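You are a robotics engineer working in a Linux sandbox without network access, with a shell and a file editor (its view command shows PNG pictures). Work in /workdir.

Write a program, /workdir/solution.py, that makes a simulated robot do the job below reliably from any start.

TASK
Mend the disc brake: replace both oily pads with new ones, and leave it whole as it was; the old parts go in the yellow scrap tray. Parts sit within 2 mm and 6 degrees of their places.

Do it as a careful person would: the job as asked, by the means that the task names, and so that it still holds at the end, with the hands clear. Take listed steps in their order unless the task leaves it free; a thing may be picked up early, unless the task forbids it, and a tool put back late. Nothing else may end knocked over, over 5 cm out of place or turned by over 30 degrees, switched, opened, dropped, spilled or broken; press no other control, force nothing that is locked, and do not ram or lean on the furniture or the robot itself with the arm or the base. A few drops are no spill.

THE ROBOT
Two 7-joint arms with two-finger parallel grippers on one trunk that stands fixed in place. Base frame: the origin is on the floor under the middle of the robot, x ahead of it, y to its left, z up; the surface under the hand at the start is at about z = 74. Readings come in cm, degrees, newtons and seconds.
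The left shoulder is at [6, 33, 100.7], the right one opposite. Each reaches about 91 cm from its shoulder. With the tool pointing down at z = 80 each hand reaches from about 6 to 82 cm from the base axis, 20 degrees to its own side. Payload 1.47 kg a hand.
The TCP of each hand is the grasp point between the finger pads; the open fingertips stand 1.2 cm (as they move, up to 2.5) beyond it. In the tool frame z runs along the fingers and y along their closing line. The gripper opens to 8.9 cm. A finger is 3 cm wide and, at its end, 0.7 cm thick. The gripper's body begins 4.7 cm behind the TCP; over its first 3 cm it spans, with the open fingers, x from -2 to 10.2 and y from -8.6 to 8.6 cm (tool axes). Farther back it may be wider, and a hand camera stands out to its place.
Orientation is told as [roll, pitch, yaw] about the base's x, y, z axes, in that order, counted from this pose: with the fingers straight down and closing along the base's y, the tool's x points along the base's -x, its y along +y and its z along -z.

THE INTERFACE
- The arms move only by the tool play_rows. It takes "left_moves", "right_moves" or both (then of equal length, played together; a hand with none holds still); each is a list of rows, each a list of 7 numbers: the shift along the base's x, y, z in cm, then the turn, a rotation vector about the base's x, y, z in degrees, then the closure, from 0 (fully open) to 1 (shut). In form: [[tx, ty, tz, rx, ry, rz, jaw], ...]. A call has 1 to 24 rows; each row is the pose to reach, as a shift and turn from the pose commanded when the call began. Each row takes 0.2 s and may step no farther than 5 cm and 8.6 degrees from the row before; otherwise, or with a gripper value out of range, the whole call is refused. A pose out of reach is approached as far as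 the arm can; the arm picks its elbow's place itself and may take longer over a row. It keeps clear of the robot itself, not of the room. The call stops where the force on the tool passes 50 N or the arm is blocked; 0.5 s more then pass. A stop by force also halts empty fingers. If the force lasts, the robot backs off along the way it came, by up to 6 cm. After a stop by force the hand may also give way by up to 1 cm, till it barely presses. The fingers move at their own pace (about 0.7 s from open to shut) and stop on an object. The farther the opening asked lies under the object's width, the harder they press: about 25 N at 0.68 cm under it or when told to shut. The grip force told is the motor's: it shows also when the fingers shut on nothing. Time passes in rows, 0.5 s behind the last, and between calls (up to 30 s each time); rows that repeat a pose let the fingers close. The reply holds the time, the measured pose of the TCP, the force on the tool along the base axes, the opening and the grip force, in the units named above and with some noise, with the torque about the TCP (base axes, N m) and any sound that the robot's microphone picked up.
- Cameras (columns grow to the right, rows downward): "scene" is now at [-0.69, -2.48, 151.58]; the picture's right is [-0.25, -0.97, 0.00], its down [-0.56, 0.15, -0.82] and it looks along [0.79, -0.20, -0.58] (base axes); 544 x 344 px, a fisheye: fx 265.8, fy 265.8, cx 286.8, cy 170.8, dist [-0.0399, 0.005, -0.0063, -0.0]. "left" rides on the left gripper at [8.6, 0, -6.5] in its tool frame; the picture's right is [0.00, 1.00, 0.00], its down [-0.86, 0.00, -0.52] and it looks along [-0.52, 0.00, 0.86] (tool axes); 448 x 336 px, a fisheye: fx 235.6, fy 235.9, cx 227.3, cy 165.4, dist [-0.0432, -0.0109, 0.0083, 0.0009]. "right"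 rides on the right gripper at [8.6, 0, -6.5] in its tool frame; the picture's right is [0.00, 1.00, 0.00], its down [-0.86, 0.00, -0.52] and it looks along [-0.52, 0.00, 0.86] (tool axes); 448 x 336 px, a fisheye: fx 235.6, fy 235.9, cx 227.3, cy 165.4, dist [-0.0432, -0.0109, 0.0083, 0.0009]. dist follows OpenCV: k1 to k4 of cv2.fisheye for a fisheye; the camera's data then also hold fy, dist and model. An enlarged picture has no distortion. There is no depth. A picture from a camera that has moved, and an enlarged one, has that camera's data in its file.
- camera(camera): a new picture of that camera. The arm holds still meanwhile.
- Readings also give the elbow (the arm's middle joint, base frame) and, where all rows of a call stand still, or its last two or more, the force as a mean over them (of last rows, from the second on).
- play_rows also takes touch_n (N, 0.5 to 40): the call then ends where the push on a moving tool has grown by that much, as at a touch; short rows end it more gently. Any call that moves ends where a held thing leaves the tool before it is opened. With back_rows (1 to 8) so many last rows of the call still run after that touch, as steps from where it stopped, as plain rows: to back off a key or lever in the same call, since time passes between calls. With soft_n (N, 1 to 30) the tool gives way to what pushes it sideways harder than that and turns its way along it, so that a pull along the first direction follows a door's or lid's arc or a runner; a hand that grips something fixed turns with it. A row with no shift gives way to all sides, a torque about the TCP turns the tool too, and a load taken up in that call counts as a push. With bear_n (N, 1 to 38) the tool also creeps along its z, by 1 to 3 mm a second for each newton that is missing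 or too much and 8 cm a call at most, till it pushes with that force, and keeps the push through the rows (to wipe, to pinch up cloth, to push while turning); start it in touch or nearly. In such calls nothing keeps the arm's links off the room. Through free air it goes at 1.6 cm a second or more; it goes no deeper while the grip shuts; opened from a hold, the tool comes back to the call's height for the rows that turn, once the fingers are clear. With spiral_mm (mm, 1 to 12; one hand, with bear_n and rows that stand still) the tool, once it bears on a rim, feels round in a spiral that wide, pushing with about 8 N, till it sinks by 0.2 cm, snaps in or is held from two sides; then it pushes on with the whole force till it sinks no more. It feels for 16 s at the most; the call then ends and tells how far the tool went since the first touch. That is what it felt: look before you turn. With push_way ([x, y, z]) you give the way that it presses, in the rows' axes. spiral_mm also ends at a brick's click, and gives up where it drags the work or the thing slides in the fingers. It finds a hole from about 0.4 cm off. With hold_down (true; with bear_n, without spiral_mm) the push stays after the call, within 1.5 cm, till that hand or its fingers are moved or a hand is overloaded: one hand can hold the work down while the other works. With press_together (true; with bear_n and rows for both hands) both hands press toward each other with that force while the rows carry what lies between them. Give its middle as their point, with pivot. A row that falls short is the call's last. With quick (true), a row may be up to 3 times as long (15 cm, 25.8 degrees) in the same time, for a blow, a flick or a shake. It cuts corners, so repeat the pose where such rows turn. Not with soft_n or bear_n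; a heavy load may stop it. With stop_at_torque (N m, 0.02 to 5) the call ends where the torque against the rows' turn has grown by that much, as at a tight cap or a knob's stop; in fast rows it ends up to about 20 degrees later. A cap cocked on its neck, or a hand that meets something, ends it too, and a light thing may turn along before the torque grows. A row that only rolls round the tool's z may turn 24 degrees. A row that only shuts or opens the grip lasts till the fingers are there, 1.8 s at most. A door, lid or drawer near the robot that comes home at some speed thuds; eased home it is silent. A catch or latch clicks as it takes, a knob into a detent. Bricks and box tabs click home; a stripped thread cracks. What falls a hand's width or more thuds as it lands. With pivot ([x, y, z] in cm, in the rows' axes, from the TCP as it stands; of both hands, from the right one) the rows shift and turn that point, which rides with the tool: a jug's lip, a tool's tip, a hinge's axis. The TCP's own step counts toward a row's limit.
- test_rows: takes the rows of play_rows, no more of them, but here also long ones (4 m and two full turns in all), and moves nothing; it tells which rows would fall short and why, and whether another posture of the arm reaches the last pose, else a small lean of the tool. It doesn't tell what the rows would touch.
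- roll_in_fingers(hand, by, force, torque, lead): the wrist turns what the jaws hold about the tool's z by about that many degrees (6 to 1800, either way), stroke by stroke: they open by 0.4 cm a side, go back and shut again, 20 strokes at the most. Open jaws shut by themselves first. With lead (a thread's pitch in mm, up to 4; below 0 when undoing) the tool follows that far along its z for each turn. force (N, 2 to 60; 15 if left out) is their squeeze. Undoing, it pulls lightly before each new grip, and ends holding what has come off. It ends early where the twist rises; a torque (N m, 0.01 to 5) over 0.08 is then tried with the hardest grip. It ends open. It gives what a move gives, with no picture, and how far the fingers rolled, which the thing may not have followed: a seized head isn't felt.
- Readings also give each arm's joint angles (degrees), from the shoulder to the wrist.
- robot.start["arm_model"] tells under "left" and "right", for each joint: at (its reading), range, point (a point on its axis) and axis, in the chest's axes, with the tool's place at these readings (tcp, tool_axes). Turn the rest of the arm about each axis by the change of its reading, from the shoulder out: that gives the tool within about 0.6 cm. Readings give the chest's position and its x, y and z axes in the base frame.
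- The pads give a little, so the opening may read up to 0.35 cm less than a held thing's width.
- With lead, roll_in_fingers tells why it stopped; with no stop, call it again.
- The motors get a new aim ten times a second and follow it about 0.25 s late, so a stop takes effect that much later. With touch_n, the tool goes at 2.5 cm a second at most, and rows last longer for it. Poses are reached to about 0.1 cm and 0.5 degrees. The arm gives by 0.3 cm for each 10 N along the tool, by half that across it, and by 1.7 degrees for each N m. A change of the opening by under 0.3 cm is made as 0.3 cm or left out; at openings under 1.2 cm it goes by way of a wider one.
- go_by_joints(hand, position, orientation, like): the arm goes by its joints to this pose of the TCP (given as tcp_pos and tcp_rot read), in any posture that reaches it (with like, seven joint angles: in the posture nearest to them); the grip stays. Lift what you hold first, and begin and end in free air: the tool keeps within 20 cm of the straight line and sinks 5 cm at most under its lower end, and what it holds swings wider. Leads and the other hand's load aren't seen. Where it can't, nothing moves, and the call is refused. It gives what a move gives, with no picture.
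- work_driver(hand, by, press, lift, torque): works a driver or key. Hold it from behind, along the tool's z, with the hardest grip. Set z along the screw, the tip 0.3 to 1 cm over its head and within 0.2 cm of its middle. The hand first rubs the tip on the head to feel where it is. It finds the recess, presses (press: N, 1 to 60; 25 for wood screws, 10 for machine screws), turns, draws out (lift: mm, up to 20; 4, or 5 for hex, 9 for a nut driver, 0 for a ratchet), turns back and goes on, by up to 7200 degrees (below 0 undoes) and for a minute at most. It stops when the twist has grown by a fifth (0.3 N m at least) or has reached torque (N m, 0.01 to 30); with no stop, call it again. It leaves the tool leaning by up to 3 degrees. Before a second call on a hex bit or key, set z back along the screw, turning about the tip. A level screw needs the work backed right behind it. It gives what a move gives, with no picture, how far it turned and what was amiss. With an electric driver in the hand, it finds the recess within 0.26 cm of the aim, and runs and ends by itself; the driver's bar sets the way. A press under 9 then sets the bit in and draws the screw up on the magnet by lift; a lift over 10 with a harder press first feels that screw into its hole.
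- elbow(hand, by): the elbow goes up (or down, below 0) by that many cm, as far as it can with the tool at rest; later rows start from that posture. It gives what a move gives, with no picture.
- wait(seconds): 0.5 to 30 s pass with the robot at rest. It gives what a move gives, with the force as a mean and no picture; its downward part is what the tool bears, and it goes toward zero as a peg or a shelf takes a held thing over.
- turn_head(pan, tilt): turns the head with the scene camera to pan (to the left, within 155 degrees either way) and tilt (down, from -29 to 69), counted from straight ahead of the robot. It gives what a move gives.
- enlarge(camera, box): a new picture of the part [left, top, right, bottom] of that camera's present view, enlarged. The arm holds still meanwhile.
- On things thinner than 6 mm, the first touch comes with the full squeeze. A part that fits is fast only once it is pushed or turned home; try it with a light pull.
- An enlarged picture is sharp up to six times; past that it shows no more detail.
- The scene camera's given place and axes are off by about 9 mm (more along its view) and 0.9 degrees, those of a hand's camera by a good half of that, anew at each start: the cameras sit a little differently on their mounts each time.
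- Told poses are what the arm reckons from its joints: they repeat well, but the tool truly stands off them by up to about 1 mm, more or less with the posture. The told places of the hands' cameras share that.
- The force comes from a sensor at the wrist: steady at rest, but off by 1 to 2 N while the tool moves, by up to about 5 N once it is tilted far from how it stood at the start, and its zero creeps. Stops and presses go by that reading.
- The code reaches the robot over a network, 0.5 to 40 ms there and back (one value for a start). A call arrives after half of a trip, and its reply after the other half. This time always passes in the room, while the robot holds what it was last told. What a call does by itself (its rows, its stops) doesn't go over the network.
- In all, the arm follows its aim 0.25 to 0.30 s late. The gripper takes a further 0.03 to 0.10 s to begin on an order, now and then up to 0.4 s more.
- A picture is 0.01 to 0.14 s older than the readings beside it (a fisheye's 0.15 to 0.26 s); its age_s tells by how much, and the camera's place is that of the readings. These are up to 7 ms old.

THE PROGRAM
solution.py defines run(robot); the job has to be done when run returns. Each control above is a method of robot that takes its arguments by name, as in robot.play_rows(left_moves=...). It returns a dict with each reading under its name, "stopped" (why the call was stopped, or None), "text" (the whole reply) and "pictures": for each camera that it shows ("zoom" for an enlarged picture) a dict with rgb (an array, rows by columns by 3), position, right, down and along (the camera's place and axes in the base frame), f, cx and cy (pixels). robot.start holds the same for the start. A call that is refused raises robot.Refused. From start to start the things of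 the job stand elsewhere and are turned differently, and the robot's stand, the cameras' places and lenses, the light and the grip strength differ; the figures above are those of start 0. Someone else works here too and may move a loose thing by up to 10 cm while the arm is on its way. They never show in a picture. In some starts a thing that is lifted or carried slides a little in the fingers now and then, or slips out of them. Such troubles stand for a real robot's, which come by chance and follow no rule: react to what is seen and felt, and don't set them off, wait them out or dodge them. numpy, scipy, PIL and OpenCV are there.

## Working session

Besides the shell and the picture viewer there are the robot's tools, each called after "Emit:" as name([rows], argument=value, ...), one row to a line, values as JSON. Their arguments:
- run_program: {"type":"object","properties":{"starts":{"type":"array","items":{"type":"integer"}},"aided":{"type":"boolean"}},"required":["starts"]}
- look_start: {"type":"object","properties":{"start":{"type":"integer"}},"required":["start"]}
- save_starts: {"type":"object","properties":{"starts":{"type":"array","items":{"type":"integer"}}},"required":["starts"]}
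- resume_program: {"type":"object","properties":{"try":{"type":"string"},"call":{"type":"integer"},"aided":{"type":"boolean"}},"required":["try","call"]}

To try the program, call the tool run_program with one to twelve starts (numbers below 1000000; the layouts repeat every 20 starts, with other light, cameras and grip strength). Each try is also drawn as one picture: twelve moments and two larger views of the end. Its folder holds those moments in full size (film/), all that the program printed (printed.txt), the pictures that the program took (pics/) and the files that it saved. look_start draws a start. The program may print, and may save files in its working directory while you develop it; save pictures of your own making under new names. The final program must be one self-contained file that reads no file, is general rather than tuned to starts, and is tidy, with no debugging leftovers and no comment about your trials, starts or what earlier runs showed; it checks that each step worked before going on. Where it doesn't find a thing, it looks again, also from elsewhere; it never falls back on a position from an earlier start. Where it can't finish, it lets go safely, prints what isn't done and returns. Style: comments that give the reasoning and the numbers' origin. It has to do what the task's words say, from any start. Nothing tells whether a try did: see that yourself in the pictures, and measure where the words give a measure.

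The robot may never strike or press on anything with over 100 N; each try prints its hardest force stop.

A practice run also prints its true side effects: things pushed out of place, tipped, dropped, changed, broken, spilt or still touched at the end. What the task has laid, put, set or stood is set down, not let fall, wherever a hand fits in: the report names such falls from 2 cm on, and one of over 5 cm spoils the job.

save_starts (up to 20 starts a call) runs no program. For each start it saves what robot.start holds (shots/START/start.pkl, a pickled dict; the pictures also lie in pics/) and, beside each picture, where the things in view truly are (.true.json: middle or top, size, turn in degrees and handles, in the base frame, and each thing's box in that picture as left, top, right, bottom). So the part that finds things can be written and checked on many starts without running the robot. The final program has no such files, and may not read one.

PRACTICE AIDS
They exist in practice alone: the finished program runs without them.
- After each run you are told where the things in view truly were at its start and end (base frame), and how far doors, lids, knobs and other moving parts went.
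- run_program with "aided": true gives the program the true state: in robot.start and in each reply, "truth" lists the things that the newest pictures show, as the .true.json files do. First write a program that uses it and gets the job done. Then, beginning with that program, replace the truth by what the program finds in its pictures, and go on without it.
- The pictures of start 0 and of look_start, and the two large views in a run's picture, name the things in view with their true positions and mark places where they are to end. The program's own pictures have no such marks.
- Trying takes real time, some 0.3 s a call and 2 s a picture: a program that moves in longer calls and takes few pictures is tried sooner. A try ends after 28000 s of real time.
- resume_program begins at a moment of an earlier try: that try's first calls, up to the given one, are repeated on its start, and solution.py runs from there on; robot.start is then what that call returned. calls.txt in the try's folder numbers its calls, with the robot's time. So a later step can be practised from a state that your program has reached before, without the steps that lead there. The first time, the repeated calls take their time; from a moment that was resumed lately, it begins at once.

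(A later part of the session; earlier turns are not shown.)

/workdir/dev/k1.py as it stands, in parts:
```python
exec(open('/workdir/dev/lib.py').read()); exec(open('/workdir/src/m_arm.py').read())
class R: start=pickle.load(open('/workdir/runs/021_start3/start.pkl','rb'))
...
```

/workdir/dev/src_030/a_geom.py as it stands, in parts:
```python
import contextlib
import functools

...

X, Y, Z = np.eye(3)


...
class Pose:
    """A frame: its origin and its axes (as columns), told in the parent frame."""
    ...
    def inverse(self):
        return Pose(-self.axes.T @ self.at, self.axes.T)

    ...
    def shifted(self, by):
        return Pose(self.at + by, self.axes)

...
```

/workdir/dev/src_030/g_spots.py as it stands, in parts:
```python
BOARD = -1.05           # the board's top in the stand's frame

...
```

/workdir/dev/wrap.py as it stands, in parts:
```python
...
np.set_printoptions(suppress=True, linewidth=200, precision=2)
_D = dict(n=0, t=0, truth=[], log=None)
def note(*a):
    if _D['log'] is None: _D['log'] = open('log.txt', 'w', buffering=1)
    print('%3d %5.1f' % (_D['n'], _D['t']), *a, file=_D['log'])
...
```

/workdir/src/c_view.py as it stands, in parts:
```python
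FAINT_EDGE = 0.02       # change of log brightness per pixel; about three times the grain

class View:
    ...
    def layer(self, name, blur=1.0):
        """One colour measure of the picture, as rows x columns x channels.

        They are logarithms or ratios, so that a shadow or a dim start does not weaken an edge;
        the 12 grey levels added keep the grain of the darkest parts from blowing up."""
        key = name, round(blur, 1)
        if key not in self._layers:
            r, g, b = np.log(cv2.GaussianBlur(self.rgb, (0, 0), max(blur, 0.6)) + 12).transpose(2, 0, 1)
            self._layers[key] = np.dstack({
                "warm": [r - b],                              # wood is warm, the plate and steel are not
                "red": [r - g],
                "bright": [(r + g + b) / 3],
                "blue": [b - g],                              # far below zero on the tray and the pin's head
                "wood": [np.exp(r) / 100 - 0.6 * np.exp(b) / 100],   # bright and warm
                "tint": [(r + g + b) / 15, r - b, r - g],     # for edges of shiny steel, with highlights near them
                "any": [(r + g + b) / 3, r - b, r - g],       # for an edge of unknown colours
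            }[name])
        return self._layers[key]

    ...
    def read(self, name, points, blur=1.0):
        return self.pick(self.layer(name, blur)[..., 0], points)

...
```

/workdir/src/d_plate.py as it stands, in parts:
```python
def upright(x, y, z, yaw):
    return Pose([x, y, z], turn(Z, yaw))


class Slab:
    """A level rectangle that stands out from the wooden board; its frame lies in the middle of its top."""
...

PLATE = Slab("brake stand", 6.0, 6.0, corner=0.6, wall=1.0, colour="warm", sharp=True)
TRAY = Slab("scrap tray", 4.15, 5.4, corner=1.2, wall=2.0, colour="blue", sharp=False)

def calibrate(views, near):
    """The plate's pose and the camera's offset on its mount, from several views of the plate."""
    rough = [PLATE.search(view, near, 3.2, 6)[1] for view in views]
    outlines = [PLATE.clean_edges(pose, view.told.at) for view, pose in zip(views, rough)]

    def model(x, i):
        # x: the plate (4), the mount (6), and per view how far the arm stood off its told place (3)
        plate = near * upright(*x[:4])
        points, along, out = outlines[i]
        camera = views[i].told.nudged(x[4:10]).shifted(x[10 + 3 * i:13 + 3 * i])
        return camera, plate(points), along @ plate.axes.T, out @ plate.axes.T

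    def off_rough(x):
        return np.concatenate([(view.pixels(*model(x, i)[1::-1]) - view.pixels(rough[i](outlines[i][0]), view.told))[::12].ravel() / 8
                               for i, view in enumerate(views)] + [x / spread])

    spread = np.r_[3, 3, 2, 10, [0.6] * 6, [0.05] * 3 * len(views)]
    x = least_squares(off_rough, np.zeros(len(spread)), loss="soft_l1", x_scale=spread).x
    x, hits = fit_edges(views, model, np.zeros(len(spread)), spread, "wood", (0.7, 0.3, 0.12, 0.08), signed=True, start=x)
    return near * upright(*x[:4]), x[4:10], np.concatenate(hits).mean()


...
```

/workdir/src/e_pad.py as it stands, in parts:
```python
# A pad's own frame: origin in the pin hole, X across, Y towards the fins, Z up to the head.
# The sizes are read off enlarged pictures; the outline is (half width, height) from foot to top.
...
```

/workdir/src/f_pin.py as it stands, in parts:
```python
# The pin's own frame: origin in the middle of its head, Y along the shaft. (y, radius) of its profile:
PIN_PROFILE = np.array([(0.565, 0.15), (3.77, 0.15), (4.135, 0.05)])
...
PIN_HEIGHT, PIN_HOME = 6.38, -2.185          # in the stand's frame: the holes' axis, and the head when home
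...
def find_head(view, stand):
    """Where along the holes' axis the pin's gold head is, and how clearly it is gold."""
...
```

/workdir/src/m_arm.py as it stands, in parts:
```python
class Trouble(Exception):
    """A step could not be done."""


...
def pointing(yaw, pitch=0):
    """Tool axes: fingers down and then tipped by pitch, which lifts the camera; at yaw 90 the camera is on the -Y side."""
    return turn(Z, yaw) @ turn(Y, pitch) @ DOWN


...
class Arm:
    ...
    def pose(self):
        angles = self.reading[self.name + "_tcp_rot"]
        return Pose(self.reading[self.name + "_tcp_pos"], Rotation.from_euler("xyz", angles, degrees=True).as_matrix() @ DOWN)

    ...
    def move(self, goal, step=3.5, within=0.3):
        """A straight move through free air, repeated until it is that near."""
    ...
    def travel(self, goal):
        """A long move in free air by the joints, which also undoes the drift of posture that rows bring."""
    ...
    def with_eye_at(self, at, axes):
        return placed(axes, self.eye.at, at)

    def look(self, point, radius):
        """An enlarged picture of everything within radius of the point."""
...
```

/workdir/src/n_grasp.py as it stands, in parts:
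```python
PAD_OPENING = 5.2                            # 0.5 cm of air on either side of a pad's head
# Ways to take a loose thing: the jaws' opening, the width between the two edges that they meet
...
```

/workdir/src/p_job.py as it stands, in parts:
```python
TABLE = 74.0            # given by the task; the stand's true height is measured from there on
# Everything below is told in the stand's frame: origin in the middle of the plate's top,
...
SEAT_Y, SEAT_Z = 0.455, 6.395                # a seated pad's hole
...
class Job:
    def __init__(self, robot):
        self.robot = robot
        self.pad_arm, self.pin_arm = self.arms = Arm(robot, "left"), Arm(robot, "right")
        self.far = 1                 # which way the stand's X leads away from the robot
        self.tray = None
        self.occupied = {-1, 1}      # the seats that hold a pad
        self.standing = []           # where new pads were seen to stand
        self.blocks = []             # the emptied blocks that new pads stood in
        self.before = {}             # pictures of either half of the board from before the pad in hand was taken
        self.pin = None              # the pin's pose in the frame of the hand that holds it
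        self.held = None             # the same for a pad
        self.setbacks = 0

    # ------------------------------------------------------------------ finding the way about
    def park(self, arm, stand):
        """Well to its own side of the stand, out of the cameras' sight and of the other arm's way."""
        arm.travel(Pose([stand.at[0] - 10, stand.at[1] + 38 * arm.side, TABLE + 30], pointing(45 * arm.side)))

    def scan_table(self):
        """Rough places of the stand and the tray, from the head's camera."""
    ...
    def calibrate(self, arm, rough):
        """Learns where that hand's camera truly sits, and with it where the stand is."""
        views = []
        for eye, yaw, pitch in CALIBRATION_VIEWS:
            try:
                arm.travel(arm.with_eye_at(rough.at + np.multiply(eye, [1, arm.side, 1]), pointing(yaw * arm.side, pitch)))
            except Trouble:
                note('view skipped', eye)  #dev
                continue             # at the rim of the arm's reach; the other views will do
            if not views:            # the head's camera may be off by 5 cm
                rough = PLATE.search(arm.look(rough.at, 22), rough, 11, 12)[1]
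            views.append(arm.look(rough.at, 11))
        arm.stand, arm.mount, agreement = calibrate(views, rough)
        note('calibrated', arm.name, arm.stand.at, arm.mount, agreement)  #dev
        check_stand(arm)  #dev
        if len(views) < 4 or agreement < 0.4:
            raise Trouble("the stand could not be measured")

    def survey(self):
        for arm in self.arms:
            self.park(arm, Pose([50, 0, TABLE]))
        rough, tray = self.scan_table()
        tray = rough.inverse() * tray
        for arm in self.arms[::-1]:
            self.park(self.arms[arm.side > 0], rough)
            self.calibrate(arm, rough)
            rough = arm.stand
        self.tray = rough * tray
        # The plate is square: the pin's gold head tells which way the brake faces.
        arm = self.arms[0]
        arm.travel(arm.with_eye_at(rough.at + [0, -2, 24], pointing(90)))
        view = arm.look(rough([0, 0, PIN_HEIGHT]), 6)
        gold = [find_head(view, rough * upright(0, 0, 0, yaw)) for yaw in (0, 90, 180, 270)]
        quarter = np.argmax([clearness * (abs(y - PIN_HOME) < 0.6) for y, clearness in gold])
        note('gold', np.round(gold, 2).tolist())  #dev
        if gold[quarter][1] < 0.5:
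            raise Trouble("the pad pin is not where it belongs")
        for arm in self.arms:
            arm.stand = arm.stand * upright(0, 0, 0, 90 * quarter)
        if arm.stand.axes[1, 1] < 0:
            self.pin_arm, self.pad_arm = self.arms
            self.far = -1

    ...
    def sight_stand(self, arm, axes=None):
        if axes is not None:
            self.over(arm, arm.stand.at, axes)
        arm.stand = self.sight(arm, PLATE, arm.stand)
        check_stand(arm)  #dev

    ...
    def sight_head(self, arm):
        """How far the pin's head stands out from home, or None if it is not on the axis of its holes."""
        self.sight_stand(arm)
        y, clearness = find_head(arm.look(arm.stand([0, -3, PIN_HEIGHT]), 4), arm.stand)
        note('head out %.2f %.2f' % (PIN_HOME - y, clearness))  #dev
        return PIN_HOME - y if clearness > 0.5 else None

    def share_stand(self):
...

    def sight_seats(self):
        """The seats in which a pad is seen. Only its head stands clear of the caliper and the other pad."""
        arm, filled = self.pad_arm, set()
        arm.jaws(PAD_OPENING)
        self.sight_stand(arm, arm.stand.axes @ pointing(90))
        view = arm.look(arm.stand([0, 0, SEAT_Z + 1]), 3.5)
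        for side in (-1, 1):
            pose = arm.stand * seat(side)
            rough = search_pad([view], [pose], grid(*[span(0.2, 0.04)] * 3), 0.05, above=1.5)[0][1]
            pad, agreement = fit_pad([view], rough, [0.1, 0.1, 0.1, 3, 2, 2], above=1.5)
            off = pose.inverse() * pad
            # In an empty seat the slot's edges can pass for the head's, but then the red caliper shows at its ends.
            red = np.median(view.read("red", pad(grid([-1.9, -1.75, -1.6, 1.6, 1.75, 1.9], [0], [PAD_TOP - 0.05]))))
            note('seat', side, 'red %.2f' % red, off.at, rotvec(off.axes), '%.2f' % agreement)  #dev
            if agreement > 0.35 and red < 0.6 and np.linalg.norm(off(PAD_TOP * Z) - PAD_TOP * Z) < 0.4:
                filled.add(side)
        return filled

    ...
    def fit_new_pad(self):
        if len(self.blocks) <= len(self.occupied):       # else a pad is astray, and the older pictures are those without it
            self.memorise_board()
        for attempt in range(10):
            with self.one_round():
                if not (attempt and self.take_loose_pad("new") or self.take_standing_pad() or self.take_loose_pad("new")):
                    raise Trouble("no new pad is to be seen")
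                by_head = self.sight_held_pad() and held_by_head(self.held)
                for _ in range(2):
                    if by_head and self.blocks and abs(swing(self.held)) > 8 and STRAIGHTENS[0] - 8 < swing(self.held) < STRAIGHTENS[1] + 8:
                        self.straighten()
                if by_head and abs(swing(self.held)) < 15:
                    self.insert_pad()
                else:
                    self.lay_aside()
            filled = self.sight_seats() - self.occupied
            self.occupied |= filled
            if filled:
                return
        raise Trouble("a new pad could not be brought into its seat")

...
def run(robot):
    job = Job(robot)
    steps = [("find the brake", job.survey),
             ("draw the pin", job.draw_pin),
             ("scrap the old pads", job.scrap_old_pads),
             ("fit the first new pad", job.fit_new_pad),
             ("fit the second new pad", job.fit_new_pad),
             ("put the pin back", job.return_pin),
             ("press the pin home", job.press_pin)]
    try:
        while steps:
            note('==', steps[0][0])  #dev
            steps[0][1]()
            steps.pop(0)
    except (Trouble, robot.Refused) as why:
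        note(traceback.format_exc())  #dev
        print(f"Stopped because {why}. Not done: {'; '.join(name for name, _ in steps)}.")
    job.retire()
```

Emit:
run_program(starts=[6,8,10,125,14,15], aided=true)

```text
start 6: the program ran to its end; ended at 616 s after 503 calls; force stops 0; side effects: oily pad right was dropped, not set down; picture: runs/034_start6/film.png
truly, at the start (base frame, cm): new silver pad middle [45.5, 19.0, 77.3], turned -90.0 degrees; new silver pad middle [45.5, 13.0, 77.3], turned 90.0 degrees; pad pin middle [45.5, 1.6, 82.3], turned 0.0 degrees; oily pad middle [45.5, 2.5, 81.9], turned -90.0 degrees; oily pad middle [45.5, 1.5, 81.9], turned 90.0 degrees; scrap tray top [44.5, -14.5, 75.3], turned -90.0 degrees; yellow scrap tray middle [44.5, -14.5, 75.9], turned -90.0 degrees; brake caliper middle [45.5, 2.0, 78.8], turned -90.0 degrees; brake board middle [43.5, 2.0, 75.1], turned -90.0 degrees; brake leaflet middle [67.8, 8.9, 87.3], turned -84.0 degrees; green lead middle [58.6, -41.0, 74.3]
truly, at the end (base frame, cm): new silver pad middle [45.6, 2.2, 81.9], turned -90.0 degrees; new silver pad middle [45.7, 1.3, 81.9], turned 90.0 degrees; pad pin middle [45.6, 1.4, 82.3], turned 0.0 degrees; oily pad middle [44.9, -12.6, 75.8], turned 89.0 degrees; oily pad middle [45.8, -17.0, 75.6], turned -115.0 degrees; scrap tray top [45.0, -14.6, 75.3], turned -91.0 degrees; brake caliper middle [45.6, 1.7, 78.8], turned -90.0 degrees; brake board middle [43.6, 2.0, 75.1], turned -90.0 degrees; yellow scrap tray middle [45.0, -14.6, 75.9], turned -91.0 degrees; brake leaflet middle [67.8, 8.9, 87.3], turned -84.0 degrees

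start 8: the program ran to its end; ended at 734 s after 575 calls; force stops 0; side effects: oily pad left was dropped, not set down; picture: runs/034_start8/film.png
truly, at the start (base frame, cm): new silver pad middle [45.5, 24.0, 77.3], turned -90.0 degrees; new silver pad middle [45.5, 18.0, 77.3], turned 90.0 degrees; pad pin middle [45.5, 6.7, 82.3], turned 0.0 degrees; oily pad middle [45.5, 7.5, 81.9], turned -90.0 degrees; oily pad middle [45.5, 6.5, 81.9], turned 90.0 degrees; scrap tray top [44.5, -9.5, 75.3], turned -90.0 degrees; yellow scrap tray middle [44.5, -9.5, 75.9], turned -90.0 degrees; brake caliper middle [45.5, 7.0, 78.8], turned -90.0 degrees; brake leaflet middle [67.1, 14.3, 87.3], turned -91.0 degrees; brake board middle [43.5, 7.0, 75.1], turned -90.0 degrees; green lead middle [58.7, -36.0, 74.3]; green plug middle [70.2, -33.0, 74.6], turned -90.0 degrees
truly, at the end (base frame, cm): new silver pad middle [45.6, 7.3, 81.9], turned -90.0 degrees; new silver pad middle [45.6, 6.3, 81.9], turned 90.0 degrees; pad pin middle [45.6, 6.5, 82.3], turned 0.0 degrees; oily pad middle [44.5, -9.8, 76.1], turned 161.0 degrees; oily pad middle [44.7, -9.6, 75.6], turned 90.0 degrees; scrap tray top [44.6, -9.5, 75.3], turned -90.0 degrees; brake caliper middle [45.6, 6.8, 78.8], turned -90.0 degrees; brake board middle [43.6, 7.0, 75.1], turned -90.0 degrees; yellow scrap tray middle [44.6, -9.5, 75.9], turned -90.0 degrees; brake leaflet middle [67.1, 14.3, 87.3], turned -91.0 degrees

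start 10: the program ran to its end; ended at 642 s after 523 calls; force stops 0; side effects: none; picture: runs/034_start10/film.png
truly, at the start (base frame, cm): new silver pad middle [45.5, 19.0, 77.3], turned -90.0 degrees; new silver pad middle [45.5, 13.0, 77.3], turned 90.0 degrees; pad pin middle [45.5, 1.7, 82.3], turned 0.0 degrees; oily pad middle [45.5, 2.5, 81.9], turned -90.0 degrees; oily pad middle [45.5, 1.5, 81.9], turned 90.0 degrees; scrap tray top [44.5, -14.5, 75.3], turned -90.0 degrees; yellow scrap tray middle [44.5, -14.5, 75.9], turned -90.0 degrees; brake caliper middle [45.5, 2.0, 78.8], turned -90.0 degrees; brake board middle [43.5, 2.0, 75.1], turned -90.0 degrees; brake leaflet middle [67.1, 4.1, 87.3], turned -90.0 degrees
truly, at the end (base frame, cm): new silver pad middle [45.6, 1.1, 81.9], turned 90.0 degrees; new silver pad middle [45.6, 2.1, 81.9], turned -90.0 degrees; pad pin middle [45.6, 1.3, 82.3], turned 0.0 degrees; oily pad middle [44.3, -17.3, 75.9], turned -91.0 degrees; oily pad middle [44.3, -14.6, 75.6], turned -91.0 degrees; scrap tray top [44.4, -14.5, 75.3], turned -90.0 degrees; brake caliper middle [45.6, 1.6, 78.8], turned -90.0 degrees; brake board middle [43.5, 2.0, 75.1], turned -90.0 degrees; brake leaflet middle [67.1, 4.1, 87.3], turned -90.0 degrees; yellow scrap tray middle [44.4, -14.5, 75.9], turned -90.0 degrees

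start 125: the program ran to its end; ended at 618 s after 458 calls; force stops 0; side effects: oily pad right was dropped, not set down; picture: runs/034_start125/film.png
truly, at the start (base frame, cm): new silver pad middle [45.5, 19.0, 77.3], turned -90.0 degrees; new silver pad middle [45.5, 13.0, 77.3], turned 90.0 degrees; pad pin middle [45.5, 1.7, 82.3], turned 0.0 degrees; oily pad middle [45.5, 2.5, 81.9], turned -90.0 degrees; oily pad middle [45.5, 1.5, 81.9], turned 90.0 degrees; scrap tray top [44.5, -14.5, 75.3], turned -90.0 degrees; yellow scrap tray middle [44.5, -14.5, 75.9], turned -90.0 degrees; brake caliper middle [45.5, 2.0, 78.8], turned -90.0 degrees; brake board middle [43.5, 2.0, 75.1], turned -90.0 degrees; brake leaflet middle [68.6, 4.9, 87.3], turned -87.0 degrees; green lead middle [58.7, -41.0, 74.3]
truly, at the end (base frame, cm): new silver pad middle [45.6, 2.1, 81.9], turned -90.0 degrees; new silver pad middle [45.6, 1.1, 81.9], turned 90.0 degrees; pad pin middle [45.6, 1.3, 82.3], turned 180.0 degrees; oily pad middle [44.7, -17.3, 75.8], turned -90.0 degrees; oily pad middle [44.1, -13.2, 75.6], turned -30.0 degrees; scrap tray top [44.5, -14.5, 75.3], turned -90.0 degrees; brake caliper middle [45.6, 1.6, 78.8], turned -90.0 degrees; brake board middle [43.5, 2.0, 75.1], turned -90.0 degrees; yellow scrap tray middle [44.5, -14.5, 75.9], turned -90.0 degrees; brake leaflet middle [68.6, 4.9, 87.3], turned -87.0 degrees

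start 14: the program ran to its end; ended at 1245 s after 867 calls; force stops 0; side effects: none; picture: runs/034_start14/film.png
truly, at the start (base frame, cm): new silver pad middle [45.5, 19.0, 77.3], turned -90.0 degrees; new silver pad middle [45.5, 13.0, 77.3], turned 90.0 degrees; pad pin middle [45.5, 1.7, 82.3], turned 0.0 degrees; oily pad middle [45.5, 2.5, 81.9], turned -90.0 degrees; oily pad middle [45.5, 1.5, 81.9], turned 90.0 degrees; scrap tray top [44.5, -14.5, 75.3], turned -90.0 degrees; yellow scrap tray middle [44.5, -14.5, 75.9], turned -90.0 degrees; brake caliper middle [45.5, 2.0, 78.8], turned -90.0 degrees; brake board middle [43.5, 2.0, 75.1], turned -90.0 degrees; brake leaflet middle [67.7, 1.2, 87.3], turned -88.0 degrees; green lead middle [58.7, -41.0, 74.3]; green plug middle [70.2, -38.0, 74.6], turned -90.0 degrees
truly, at the end (base frame, cm): new silver pad middle [45.7, 2.4, 81.9], turned -90.0 degrees; new silver pad middle [45.7, 1.4, 81.9], turned 90.0 degrees; pad pin middle [45.7, 1.5, 82.3], turned 0.0 degrees; oily pad middle [44.6, -17.0, 75.9], turned -96.0 degrees; oily pad middle [44.7, -14.7, 75.6], turned 179.0 degrees; scrap tray top [44.5, -14.5, 75.3], turned -91.0 degrees; brake caliper middle [45.7, 1.9, 78.8], turned -90.0 degrees; brake board middle [43.6, 2.0, 75.1], turned -90.0 degrees; yellow scrap tray middle [44.5, -14.5, 75.9], turned -91.0 degrees; brake leaflet middle [68.9, 1.1, 87.3], turned -89.0 degrees

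start 15: the program ran to its end; ended at 380 s after 373 calls; force stops 0; side effects: none; picture: runs/034_start15/film.png
truly, at the start (base frame, cm): new silver pad middle [45.5, 24.0, 77.3], turned -90.0 degrees; new silver pad middle [45.5, 18.0, 77.3], turned 90.0 degrees; pad pin middle [45.5, 6.6, 82.3], turned 0.0 degrees; oily pad middle [45.5, 7.5, 81.9], turned -90.0 degrees; oily pad middle [45.5, 6.5, 81.9], turned 90.0 degrees; scrap tray top [44.5, -9.5, 75.3], turned -90.0 degrees; yellow scrap tray middle [44.5, -9.5, 75.9], turned -90.0 degrees; brake caliper middle [45.5, 7.0, 78.8], turned -90.0 degrees; brake board middle [43.5, 7.0, 75.1], turned -90.0 degrees; brake leaflet middle [67.5, 14.3, 87.3], turned -92.0 degrees
truly, at the end (base frame, cm): new silver pad middle [45.6, 7.1, 81.9], turned -90.0 degrees; new silver pad middle [45.6, 6.1, 81.9], turned 90.0 degrees; pad pin middle [45.6, 6.3, 82.3], turned 0.0 degrees; oily pad middle [44.5, -7.3, 75.6], turned -89.0 degrees; oily pad middle [44.6, -12.3, 75.6], turned -89.0 degrees; scrap tray top [44.6, -9.5, 75.3], turned -90.0 degrees; brake caliper middle [45.6, 6.6, 78.8], turned -90.0 degrees; brake board middle [43.6, 7.0, 75.1], turned -90.0 degrees; yellow scrap tray middle [44.6, -9.5, 75.9], turned -90.0 degrees; brake leaflet middle [67.5, 14.3, 87.3], turned -92.0 degrees
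```

```bash
cd /workdir; grep -h ">>\|==\|  ! \|pin miss\|head out\|laid" runs/034_start14/log.txt | cut -c1-210; echo; grep -h ">>\|==\|  ! \|head out" runs/034_start125/log.txt | cut -c1-200 | tail -22
```

```text
  0   0.0 == find the brake
 51  58.6 == draw the pin
 63  71.0 head out -0.06 0.99
 72  79.9 head out 1.18 0.99
 76  86.3    ! play_rows  ['heard: pop']
 82  94.1 == scrap the old pads
117 129.7 >> INJECT old
119 132.0 >> dropped left [-0.42 -8.13 15.55]
154 163.6 >> loose oily [ 9.51  1.97 -1.05] foot [ 0.96 -0.19 -0.21] fins 1.0 0.81
154 163.6 >> plan head worth 0.14 swing -108 at [-0.44  0.03  2.24] z [-0.5   0.06 -0.87] x [-0.85  0.18  0.5 ]
159 200.8    ! play_rows stopped in row 18 (left hand): the force on the tool changed by as much as was asked; the commanded pose now lies on the row's line, as far along as t []
159 200.8 >> lowered to 2.17 [-1.   0.7 -0.5]
190 231.1 >> loose oily [ 9.55  1.93 -1.03] foot [ 0.96 -0.19 -0.21] fins 1.0 0.85
190 231.1 >> plan body worth 0.13 swing 78 at [-0.5  -0.01  1.67] z [-0.01 -0.04 -1.  ] x [ 0.98 -0.18  0.  ]
195 260.2    ! play_rows stopped in row 15 (left hand): the force on the tool changed by as much as was asked; the commanded pose now lies on the row's line, as far along as t []
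195 260.2 >> lowered to 6.55 [-2.4  0.4  1.7]
226 289.8 >> loose oily [ 9.48  1.99 -1.02] foot [ 0.96 -0.19 -0.21] fins 1.0 0.83
226 289.8 >> plan body worth 0.01 swing 33 at [-0.72 -0.04  2.21] z [ 0.69 -0.16 -0.71] x [ 0.7  -0.1   0.71]
231 321.9    ! play_rows stopped in row 17 (left hand): the force on the tool changed by as much as was asked; the commanded pose now lies on the row's line, as far along as t []
231 321.9 >> lowered to 3.58 [0.6 0.3 1.8]
262 354.3 >> loose oily [ 9.53  1.91 -0.98] foot [ 0.96 -0.19 -0.22] fins 1.0 0.84
262 354.3 >> plan head worth 0.02 swing -107 at [-0.4   0.03  2.18] z [-0.5   0.06 -0.87] x [-0.85  0.18  0.5 ]
267 383.7    ! play_rows stopped in row 19 (left hand): the force on the tool changed by as much as was asked; the commanded pose now lies on the row's line, as far along as t []
267 383.7 >> lowered to 1.58 [-1.   0.4 -0.8]
298 414.2 >> loose oily [ 9.52  1.97 -1.05] foot [ 0.96 -0.19 -0.21] fins 1.0 0.83
298 414.2 >> plan body worth -0.12 swing 78 at [-0.5  -0.01  1.69] z [-0.01 -0.04 -1.  ] x [ 0.98 -0.18  0.  ]
303 444.0    ! play_rows stopped in row 15 (left hand): the force on the tool changed by as much as was asked; the commanded pose now lies on the row's line, as far along as t []
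303 444.0 >> lowered to 5.84 [-1.1  0.1 -0.8]
305 446.6 >> setback Traceback (most recent call last):
340 478.8 >> loose oily [ 9.51  1.97 -1.08] foot [ 0.96 -0.19 -0.21] fins 1.0 0.82
340 478.8 >> plan body worth 0.13 swing 78 at [-0.5  -0.01  1.72] z [-0.01 -0.04 -1.  ] x [ 0.98 -0.18  0.  ]
345 511.9    ! play_rows stopped in row 16 (left hand): the force on the tool changed by as much as was asked; the commanded pose now lies on the row's line, as far along as t []
345 511.9 >> lowered to 5.37 [-0.3  0.   0. ]
376 543.1 >> loose oily [ 9.52  1.96 -1.05] foot [ 0.96 -0.19 -0.21] fins 1.0 0.83
376 543.1 >> plan head worth 0.13 swing -108 at [-0.44  0.03  2.24] z [-0.5   0.06 -0.87] x [-0.85  0.18  0.5 ]
384 581.8 >> lowered to 0.55 [-1.8 -0.1  0.7]
387 586.0 >> INJECT old
389 589.1 >> dropped left [ 8.5   2.22 15.43]
424 622.5 >> loose oily [10.33  3.23 -1.18] foot [ 0.6  0.8 -0.1] fins 1.0 0.82
424 622.5 >> plan body worth 0.04 swing 84 at [0.   0.08 2.12] z [-0.1   0.07 -0.99] x [0.61 0.79 0.  ]
429 655.0    ! play_rows stopped in row 18 (left hand): the force on the tool changed by as much as was asked; the commanded pose now lies on the row's line, as far along as t []
429 655.0 >> lowered to 1.93 [-1.1  0.2  0.9]
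460 686.8 >> loose oily [10.3   3.18 -1.21] foot [ 0.6  0.8 -0.1] fins 1.0 0.84
460 686.8 >> plan body worth 0.02 swing -84 at [-0.   -0.08  2.15] z [-0.1   0.07 -0.99] x [-0.61 -0.79  0.  ]
465 719.8    ! play_rows stopped in row 19 (left hand): the force on the tool changed by as much as was asked; the commanded pose now lies on the row's line, as far along as t []
465 719.8 >> lowered to 1.25 [-1.8  0.6  0.5]
496 749.3 >> loose oily [10.32  3.2  -1.18] foot [ 0.6  0.8 -0.1] fins 1.0 0.81
496 749.3 >> plan ends worth -0.02 swing 100 at [0.   0.05 1.88] z [-0.06 -0.08 -1.  ] x [-0.8  0.6 -0. ]
504 787.4 >> lowered to 0.47 [-1.6 -0.3  0.9]
524 814.0 laid from 0.09 0
527 817.8    ! play_rows  ['heard: thud']
558 852.1 laid from 0.14 45
574 867.3 == fit the first new pad
608 902.2 >> INJECT new
609 903.5    ! play_rows  ['heard: thud']
610 904.9 >> dropped left [-0.05  4.52 15.42]
635 926.1 >> loose new [0.31 5.74 0.25] foot [ 0.25  0.94 -0.21] fins -1.0 0.78
635 926.1 >> plan body worth 0.10 swing -93 at [-0.18  0.    2.14] z [-0.06 -0.25 -0.97] x [-0.25 -0.93  0.26]
644 959.0 >> lowered to 0.45 [-1.3 -0.1  2.1]
663 983.2 laid from -0.45 15
691 1010.1 >> loose new [-7.61 13.97 -0.91] foot [ 0.99 -0.   -0.11] fins -1.0 0.79
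691 1010.1 >> plan head worth 0.50 swing -84 at [0.   0.   1.68] z [ 0.   -0.01 -1.  ] x [-1. -0. -0.]
701 1058.5 >> lowered to 0.22 [-2.9 -0.4  5.4]
714 1080.2 >> pivoted [-1.3 -1.7  2.2] 4.2 [ 0.02 -0.76  4.83]
750 1120.2 == fit the second new pad
817 1193.7 == put the pin back
829 1203.2 pin miss [-0.13  0.05 -0.01] slant [ 0.43  0.   -0.44] 0.56
849 1226.1 == press the pin home
855 1232.5 head out 1.52 0.99
859 1237.8    ! play_rows  ['heard: snap']
865 1242.8 head out -0.04 0.99

121 134.3    ! play_rows  ['heard: thud']
122 135.7 >> dropped left [ -0.84 -18.24  15.42]
171 187.1 == fit the first new pad
204 218.1 >> INJECT new
206 222.6 >> dropped left [-0.1  11.11 11.32]
242 257.5 >> loose new [ 8.99 -9.92 -0.89] foot [-0.  1. -0.] fins 0.0 0.25
248 282.8 >> loose new [  5.19 -12.91   0.49] foot [0.03 0.05 1.  ] fins 0.0 0.27
254 305.3 >> loose new [-10.55 -18.94  -1.27] foot [0.98 0.01 0.19] fins 1.0 0.16
260 326.6 >> loose new [-11.64 -19.03   1.08] foot [ 0.48 -0.02  0.88] fins -0.5 0.15
266 347.3 >> loose new [-10.45 -21.33  -1.23] foot [-0.99 -0.01 -0.12] fins -1.0 0.22
272 368.1 >> loose new [-10.23 -22.42   0.74] foot [-1.   -0.    0.05] fins -0.2 0.26
317 431.0 == fit the second new pad
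361 478.2 == put the pin back
365 482.3 >> INJECT pin
367 486.4 >> dropped right [ -8.04 -18.22   7.72]
392 510.5 >> loose pin [-10.38 -20.18  -0.54] tip [0.33 0.94 0.  ] 0.58
392 510.5 >> plan pin worth 1.08 swing -0 at [ 0.5 -0.   2. ] z [ 0.  0. -1.] x [0.34 0.94 0.  ]
403 558.6 >> lowered to -0.01 [2.  1.1 2.1]
440 598.4 == press the pin home
446 604.1 head out 1.56 0.97
450 609.2    ! play_rows  ['heard: snap']
456 614.4 head out -0.04 0.99
```

View /workdir/runs/034_start125/film.png

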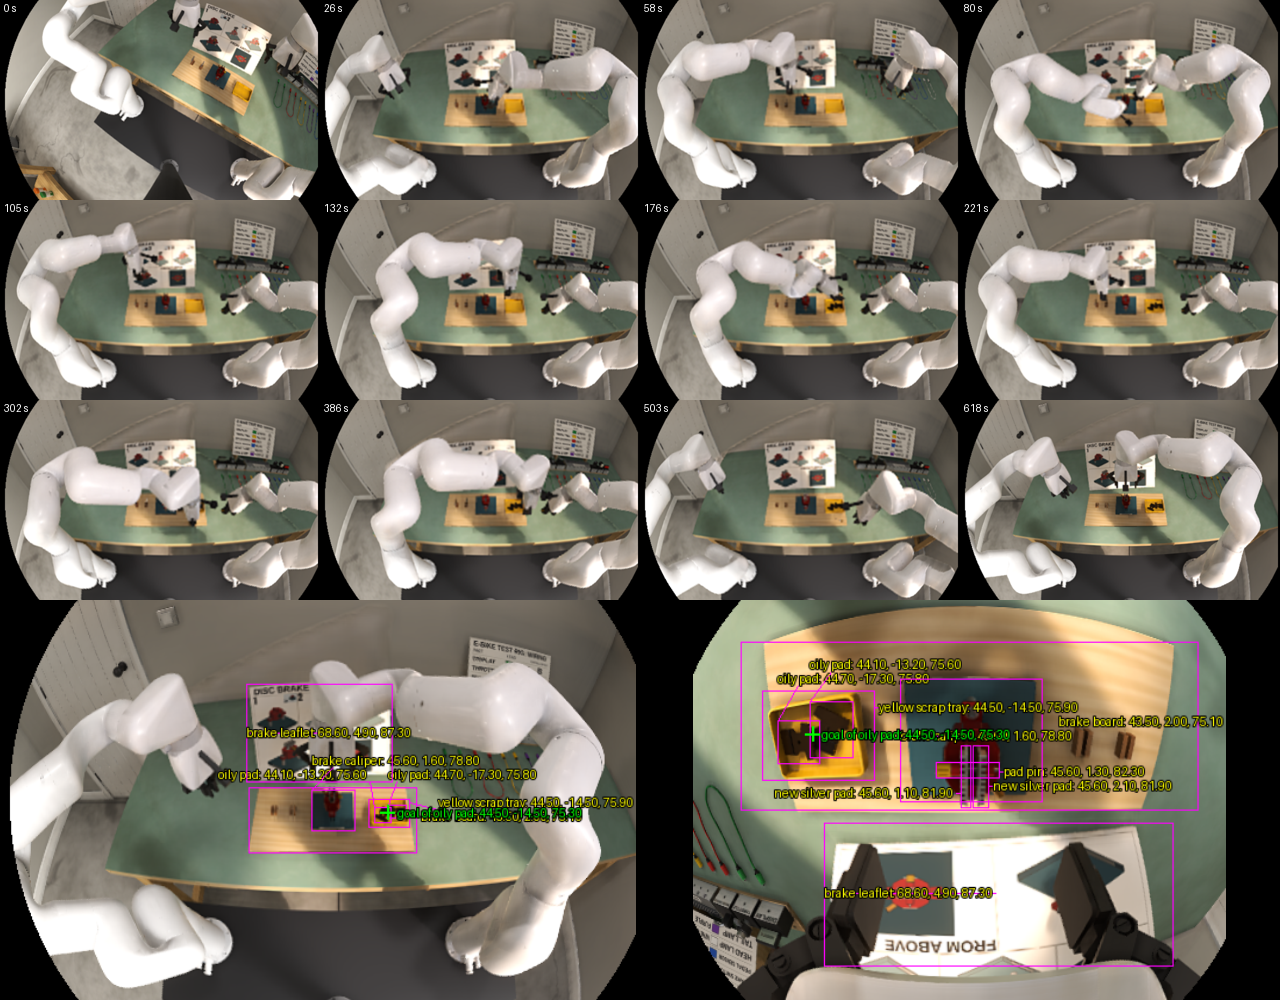

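```bash
cd /workdir; cp -r src dev/src_034; python3 - <<'E'
def sub(p,*pairs):
    s=open(p).read()
    for a,b in pairs:
        assert s.count(a)==1,(p,a,s.count(a)); s=s.replace(a,b)
    open(p,'w').write(s)
sub('src/a_geom.py',('import contextlib\n','''"""Mends the disc brake: draws the pad pin, scraps both oily pads, fits the two new ones and puts the pin back.

The fits are about a millimetre wide, far finer than the cameras' told places. So each hand first calibrates
its camera on the square plate of the brake's stand, and then aims its moves from fresh pictures of that plate.
Parts are found by fitting models of their edges to enlarged pictures, off which their sizes were read too.
One hand works on the pin and the other on the pads; what slips from either is sought and picked up again.

Lengths are in cm, angles in degrees and forces in newtons.
"""
import contextlib
'''),('X, Y, Z = np.eye(3)\n','''# ====================================================================== geometry

X, Y, Z = np.eye(3)
'''))
sub('src/c_view.py',('FAINT_EDGE = 0.02','''# ====================================================================== pictures and the edges in them

FAINT_EDGE = 0.02'''),('a shadow or a dim start does','a shadow or dim light does'))
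sub('src/d_plate.py',('def upright(','''# ====================================================================== finding the stand and the tray

def upright('''),
('PLATE = Slab(','# Each is given by its half sides, the length of edge that its round corners take, and the height of its wall.\nPLATE = Slab('))
sub('src/e_pad.py',("# A pad's own frame","# ====================================================================== finding the pads\n\n# A pad's own frame"))
sub('src/f_pin.py',("# The pin's own frame","# ====================================================================== finding the pin\n\n# The pin's own frame"))
sub('src/g_spots.py',("BOARD = -1.05","# ====================================================================== finding parts that stand or lie on the board\n\nBOARD = -1.05"))
sub('src/m_arm.py',("class Trouble(","# ====================================================================== moving an arm\n\nclass Trouble("))
sub('src/n_grasp.py',("PAD_OPENING = 5.2","# ====================================================================== planning grasps\n\nPAD_OPENING = 5.2"))
sub('src/p_job.py',("TABLE = 74.0","# ====================================================================== the job\n\nTABLE = 74.0"),
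('''        self.setbacks = 0
''','''        self.setbacks = 0            # rounds of work on a pad that had to be given up
'''),
('''    def survey(self):
        for arm in self.arms:
            self.park(arm, Pose([50, 0, TABLE]))
        rough, tray = self.scan_table()
        tray = rough.inverse() * tray
        for arm in self.arms[::-1]:
            self.park(self.arms[arm.side > 0], rough)
            self.calibrate(arm, rough)
            rough = arm.stand
        self.tray = rough * tray
        # The plate is square: the pin's gold head tells which way the brake faces.
        arm = self.arms[0]
        arm.travel(arm.with_eye_at(rough.at + [0, -2, 24], pointing(90)))
        view = arm.look(rough([0, 0, PIN_HEIGHT]), 6)
        gold = [find_head(view, rough * upright(0, 0, 0, yaw)) for yaw in (0, 90, 180, 270)]
        quarter = np.argmax([clearness * (abs(y - PIN_HOME) < 0.6) for y, clearness in gold])
        note('gold', np.round(gold, 2).tolist())  #dev
        if gold[quarter][1] < 0.5:
            raise Trouble("the pad pin is not where it belongs")
        for arm in self.arms:
            arm.stand = arm.stand * upright(0, 0, 0, 90 * quarter)
        if arm.stand.axes[1, 1] < 0:
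''','''    def locate(self):
        """Finds the stand and the tray and calibrates both hands' cameras; all anew if the views do not agree."""
        for _ in range(3):
            for arm in self.arms:
                self.park(arm, Pose([50, 0, TABLE]))     # beside the middle of the robot's reach
            rough, tray = self.scan_table()
            tray = rough.inverse() * tray
            for arm in self.arms[::-1]:
                self.park(self.arms[arm.side > 0], rough)
                if not self.calibrate(arm, rough):
                    break
                rough = arm.stand
            else:
                self.tray = rough * tray
                return
        raise Trouble("the stand could not be measured")

    def sight_facing(self, arm):
        """The plate is square: the pin's gold head tells by how many degrees the brake is turned on it."""
        for eye in ([0, -2, 24], [-4, -6, 22], [4, 2, 22]):
            arm.travel(arm.with_eye_at(arm.stand.at + eye, pointing(90)))
            self.sight_stand(arm)
            view = arm.look(arm.stand([0, 0, PIN_HEIGHT]), 6)
            heads = {yaw: find_head(view, arm.stand * upright(0, 0, 0, yaw)) for yaw in (0, 90, 180, 270)}
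            clearness, yaw = max((clearness * (abs(y - PIN_HOME) < 0.6), yaw) for yaw, (y, clearness) in heads.items())
            note('gold', np.round(list(heads.values()), 2).tolist())  #dev
            if clearness > 0.5 and not (FORCE and eye[0] < 4):  #dev
                return yaw  #dev
            if FORCE: continue  #dev
            if clearness > 0.5:
                return yaw
        raise Trouble("the pad pin is not where it belongs")

    def survey(self):
        """Measures the place, and gives the pin to the hand on the side of its head."""
        self.locate()
        facing = self.sight_facing(self.arms[0])
        for arm in self.arms:
            arm.stand = arm.stand * upright(0, 0, 0, facing)
        if self.arms[0].stand.axes[1, 1] < 0:
'''),
('''        """Learns where that hand's camera truly sits, and with it where the stand is."""''','''        """Learns where that hand's camera truly sits, and with it where the stand is; true if the views agree."""'''),
('''        arm.stand, arm.mount, agreement = calibrate(views, rough)
''','''        if len(views) < 4:
            return False
        arm.stand, arm.mount, agreement = fit_mount(views, rough)
'''),
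('''        if len(views) < 4 or agreement < 0.4:
            raise Trouble("the stand could not be measured")
''','''        return agreement > 0.7       # the caliper hides about a tenth of the plate's outline
'''),
('''        self.sight_stand(arm)
        y, clearness = find_head(arm.look(arm.stand([0, -3, PIN_HEIGHT]), 4), arm.stand)
        note('head out %.2f %.2f' % (PIN_HOME - y, clearness))  #dev
        return PIN_HOME - y if clearness > 0.5 else None
''','''        for again in (False, True):
            if again:
                arm.move(arm.pose.shifted(4 * Z))
            self.sight_stand(arm)
            y, clearness = find_head(arm.look(arm.stand([0, -3, PIN_HEIGHT]), 4), arm.stand)
            note('head out %.2f %.2f' % (PIN_HOME - y, clearness))  #dev
            if FORCE and not again: continue  #dev
            if clearness > 0.5:
                return PIN_HOME - y
        return None
'''),
('''    def sight_seats(self):''','''    def sight_seats(self, yaw=90):'''),
('''        self.sight_stand(arm, arm.stand.axes @ pointing(90))
        view = arm.look(arm.stand([0, 0, SEAT_Z + 1]), 3.5)''','''        if FORCE and yaw == 90: self.sight_seats(70); note('^second view')  #dev
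        self.sight_stand(arm, arm.stand.axes @ pointing(yaw))
        view = arm.look(arm.stand([0, 0, SEAT_Z + 1]), 3.5)'''),
('''            filled = self.sight_seats() - self.occupied
''','''            filled = self.sight_seats() - self.occupied or self.sight_seats(yaw=70) - self.occupied
'''),
('''    except (Trouble, robot.Refused) as why:''','''    except Exception as why:         # whatever it was, the hands are made safe'''),
)
sub('src/d_plate.py',('def calibrate(views, near):','def fit_mount(views, near):'))
E
grep -q "^FORCE" dev/wrap.py || sed -i 's/^_D = dict/FORCE = False\n_D = dict/' dev/wrap.py; echo "FORCE = True" > dev/force.py; python3 dev/build.py dev dev/force.py; grep -h calibrated runs/0{28,29,30,31,32,33,34}*/log.txt | awk '{print $NF}' | sort -n | head -5
```

```text
dev 1684 lines
0.8829365079365079
0.8888888888888888
0.8888888888888888
0.89375
0.8981481481481481grep: runs/028*/log.txt: No such file or directory
```

Emit:
run_program(starts=[133,134,135,136,137,138], aided=true)

```text
start 133: the program ran to its end; ended at 423 s after 415 calls; force stops 0; side effects: none; picture: runs/035_start133/film.png
truly, at the start (base frame, cm): new silver pad middle [55.5, 19.0, 77.3], turned -90.0 degrees; new silver pad middle [55.5, 13.0, 77.3], turned 90.0 degrees; oily pad middle [55.5, 2.5, 81.9], turned -90.0 degrees; oily pad middle [55.5, 1.5, 81.9], turned 90.0 degrees; scrap tray top [54.5, -14.5, 75.3], turned -90.0 degrees; yellow scrap tray middle [54.5, -14.5, 75.9], turned -90.0 degrees; brake caliper middle [55.5, 2.0, 78.8], turned -90.0 degrees; brake board middle [53.5, 2.0, 75.1], turned -90.0 degrees
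truly, at the end (base frame, cm): new silver pad middle [55.6, 2.4, 81.9], turned -90.0 degrees; new silver pad middle [55.6, 1.4, 81.9], turned 90.0 degrees; pad pin middle [55.6, 1.5, 82.3], turned 0.0 degrees; oily pad middle [54.5, -12.4, 75.8], turned 90.0 degrees; oily pad middle [54.6, -17.1, 75.6], turned -89.0 degrees; scrap tray top [54.5, -14.5, 75.3], turned -90.0 degrees; brake caliper middle [55.6, 1.9, 78.8], turned -90.0 degrees; brake board middle [53.6, 2.0, 75.1], turned -90.0 degrees; yellow scrap tray middle [54.5, -14.5, 75.9], turned -90.0 degrees; brake leaflet middle [80.5, 5.0, 87.3], turned -99.0 degrees

start 134: the program ran to its end; ended at 416 s after 417 calls; force stops 0; side effects: none; picture: runs/035_start134/film.png
truly, at the start (base frame, cm): new silver pad middle [45.5, 19.0, 77.3], turned -90.0 degrees; new silver pad middle [45.5, 13.0, 77.3], turned 90.0 degrees; pad pin middle [45.5, 1.6, 82.3], turned 0.0 degrees; oily pad middle [45.5, 2.5, 81.9], turned -90.0 degrees; oily pad middle [45.5, 1.5, 81.9], turned 90.0 degrees; scrap tray top [44.5, -14.5, 75.3], turned -90.0 degrees; yellow scrap tray middle [44.5, -14.5, 75.9], turned -90.0 degrees; brake caliper middle [45.5, 2.0, 78.8], turned -90.0 degrees; brake board middle [43.5, 2.0, 75.1], turned -90.0 degrees; brake leaflet middle [67.7, 1.2, 87.3], turned -88.0 degrees; green lead middle [58.6, -41.0, 74.3]; green plug middle [70.2, -38.0, 74.6], turned -90.0 degrees
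truly, at the end (base frame, cm): new silver pad middle [45.7, 2.3, 81.9], turned -90.0 degrees; new silver pad middle [45.7, 1.3, 81.9], turned 90.0 degrees; pad pin middle [45.7, 1.4, 82.3], turned 0.0 degrees; oily pad middle [44.5, -12.2, 75.6], turned -89.0 degrees; oily pad middle [44.5, -17.3, 75.6], turned -90.0 degrees; scrap tray top [44.6, -14.5, 75.3], turned -90.0 degrees; brake caliper middle [45.7, 1.8, 78.8], turned -90.0 degrees; brake board middle [43.6, 2.0, 75.1], turned -90.0 degrees; brake leaflet middle [67.7, 1.2, 87.3], turned -88.0 degrees; yellow scrap tray middle [44.6, -14.5, 75.9], turned -90.0 degrees

start 135: the program ran to its end; ended at 69 s after 61 calls; force stops 0; side effects: none; picture: runs/035_start135/film.png
truly, at the start (base frame, cm): new silver pad middle [45.5, 24.0, 77.3], turned -90.0 degrees; new silver pad middle [45.5, 18.0, 77.3], turned 90.0 degrees; pad pin middle [45.5, 6.7, 82.3], turned 0.0 degrees; oily pad middle [45.5, 7.5, 81.9], turned -90.0 degrees; oily pad middle [45.5, 6.5, 81.9], turned 90.0 degrees; scrap tray top [44.5, -9.5, 75.3], turned -90.0 degrees; yellow scrap tray middle [44.5, -9.5, 75.9], turned -90.0 degrees; brake caliper middle [45.5, 7.0, 78.8], turned -90.0 degrees; brake board middle [43.5, 7.0, 75.1], turned -90.0 degrees; brake leaflet middle [67.5, 14.4, 87.3], turned -92.0 degrees; green lead middle [58.7, -36.0, 74.3]
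truly, at the end (base frame, cm): new silver pad middle [45.5, 24.0, 77.3], turned -90.0 degrees; new silver pad middle [45.5, 18.0, 77.3], turned 90.0 degrees; pad pin middle [45.5, 6.7, 82.3], turned 0.0 degrees; oily pad middle [45.5, 7.5, 81.9], turned -90.0 degrees; oily pad middle [45.5, 6.5, 81.9], turned 90.0 degrees; scrap tray top [44.5, -9.5, 75.3], turned -90.0 degrees; brake caliper middle [45.5, 7.0, 78.8], turned -90.0 degrees; brake leaflet middle [67.5, 14.4, 87.3], turned -92.0 degrees; brake board middle [43.5, 7.0, 75.1], turned -90.0 degrees; yellow scrap tray middle [44.5, -9.5, 75.9], turned -90.0 degrees; green lead middle [58.7, -36.0, 74.3]; red lead middle [58.7, -48.4, 74.3]
Stopped because the pad pin is not where it belongs. Not done: find the brake; draw the pin; scrap the old pads; fit the first new pad; fit the second new pad; put the pin back; press the pin home.

start 136: the program ran to its end; ended at 423 s after 426 calls; force stops 0; side effects: none; picture: runs/035_start136/film.png
truly, at the start (base frame, cm): new silver pad middle [45.5, 19.0, 77.3], turned -90.0 degrees; new silver pad middle [45.5, 13.0, 77.3], turned 90.0 degrees; pad pin middle [45.5, 1.6, 82.3], turned 0.0 degrees; oily pad middle [45.5, 2.5, 81.9], turned -90.0 degrees; oily pad middle [45.5, 1.5, 81.9], turned 90.0 degrees; scrap tray top [44.5, -14.5, 75.3], turned -90.0 degrees; yellow scrap tray middle [44.5, -14.5, 75.9], turned -90.0 degrees; brake caliper middle [45.5, 2.0, 78.8], turned -90.0 degrees; brake board middle [43.5, 2.0, 75.1], turned -90.0 degrees; brake leaflet middle [70.0, 2.1, 87.3], turned -82.0 degrees
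truly, at the end (base frame, cm): new silver pad middle [45.7, 2.1, 81.9], turned -90.0 degrees; new silver pad middle [45.7, 1.1, 81.9], turned 91.0 degrees; pad pin middle [45.7, 1.3, 82.3], turned 0.0 degrees; oily pad middle [44.6, -12.2, 75.6], turned -90.0 degrees; oily pad middle [44.6, -17.3, 75.6], turned -90.0 degrees; scrap tray top [44.6, -14.5, 75.3], turned -90.0 degrees; brake caliper middle [45.7, 1.6, 78.8], turned -90.0 degrees; brake board middle [43.6, 2.0, 75.1], turned -90.0 degrees; yellow scrap tray middle [44.6, -14.5, 75.9], turned -90.0 degrees; brake leaflet middle [70.0, 2.1, 87.3], turned -82.0 degrees

start 137: the program ran to its end; ended at 414 s after 418 calls; force stops 0; side effects: none; picture: runs/035_start137/film.png
truly, at the start (base frame, cm): new silver pad middle [55.5, 29.0, 77.3], turned -90.0 degrees; new silver pad middle [55.5, 23.0, 77.3], turned 90.0 degrees; oily pad middle [55.5, 12.5, 81.9], turned -90.0 degrees; oily pad middle [55.5, 11.5, 81.9], turned 90.0 degrees; scrap tray top [54.5, -4.5, 75.3], turned -90.0 degrees; yellow scrap tray middle [54.5, -4.5, 75.9], turned -90.0 degrees; brake caliper middle [55.5, 12.0, 78.8], turned -90.0 degrees; brake board middle [53.5, 12.0, 75.1], turned -90.0 degrees
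truly, at the end (base frame, cm): new silver pad middle [55.6, 12.2, 81.9], turned -91.0 degrees; new silver pad middle [55.6, 11.2, 81.9], turned 90.0 degrees; pad pin middle [55.6, 11.4, 82.3], turned -1.0 degrees; oily pad middle [54.6, -2.2, 75.6], turned -89.0 degrees; oily pad middle [54.7, -7.1, 75.6], turned -90.0 degrees; scrap tray top [54.6, -4.5, 75.3], turned -90.0 degrees; brake caliper middle [55.6, 11.7, 78.8], turned -91.0 degrees; brake board middle [53.6, 12.0, 75.1], turned -90.0 degrees; yellow scrap tray middle [54.6, -4.5, 75.9], turned -90.0 degrees; brake leaflet middle [80.4, 17.2, 87.3], turned -96.0 degrees

start 138: the program ran to its end; ended at 71 s after 61 calls; force stops 0; side effects: none; picture: runs/035_start138/film.png
truly, at the start (base frame, cm): new silver pad middle [45.5, 19.0, 77.3], turned -90.0 degrees; new silver pad middle [45.5, 13.0, 77.3], turned 90.0 degrees; pad pin middle [45.5, 1.7, 82.3], turned 0.0 degrees; oily pad middle [45.5, 2.5, 81.9], turned -90.0 degrees; oily pad middle [45.5, 1.5, 81.9], turned 90.0 degrees; scrap tray top [44.5, -14.5, 75.3], turned -90.0 degrees; yellow scrap tray middle [44.5, -14.5, 75.9], turned -90.0 degrees; brake caliper middle [45.5, 2.0, 78.8], turned -90.0 degrees; brake leaflet middle [69.3, 9.3, 87.3], turned -89.0 degrees; brake board middle [43.5, 2.0, 75.1], turned -90.0 degrees; green lead middle [58.7, -41.0, 74.3]; green plug middle [70.2, -38.0, 74.6], turned -90.0 degrees
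truly, at the end (base frame, cm): new silver pad middle [45.5, 19.0, 77.3], turned -90.0 degrees; new silver pad middle [45.5, 13.0, 77.3], turned 90.0 degrees; pad pin middle [45.5, 1.7, 82.3], turned 0.0 degrees; oily pad middle [45.5, 2.5, 81.9], turned -90.0 degrees; oily pad middle [45.5, 1.5, 81.9], turned 90.0 degrees; scrap tray top [44.5, -14.5, 75.3], turned -90.0 degrees; brake caliper middle [45.5, 2.0, 78.8], turned -90.0 degrees; brake leaflet middle [69.3, 9.3, 87.3], turned -89.0 degrees; brake board middle [43.5, 2.0, 75.1], turned -90.0 degrees; yellow scrap tray middle [44.5, -14.5, 75.9], turned -90.0 degrees; green lead middle [58.7, -41.0, 74.3]; red lead middle [58.7, -53.4, 74.3]
Stopped because the pad pin is not where it belongs. Not done: find the brake; draw the pin; scrap the old pads; fit the first new pad; fit the second new pad; put the pin back; press the pin home.
```

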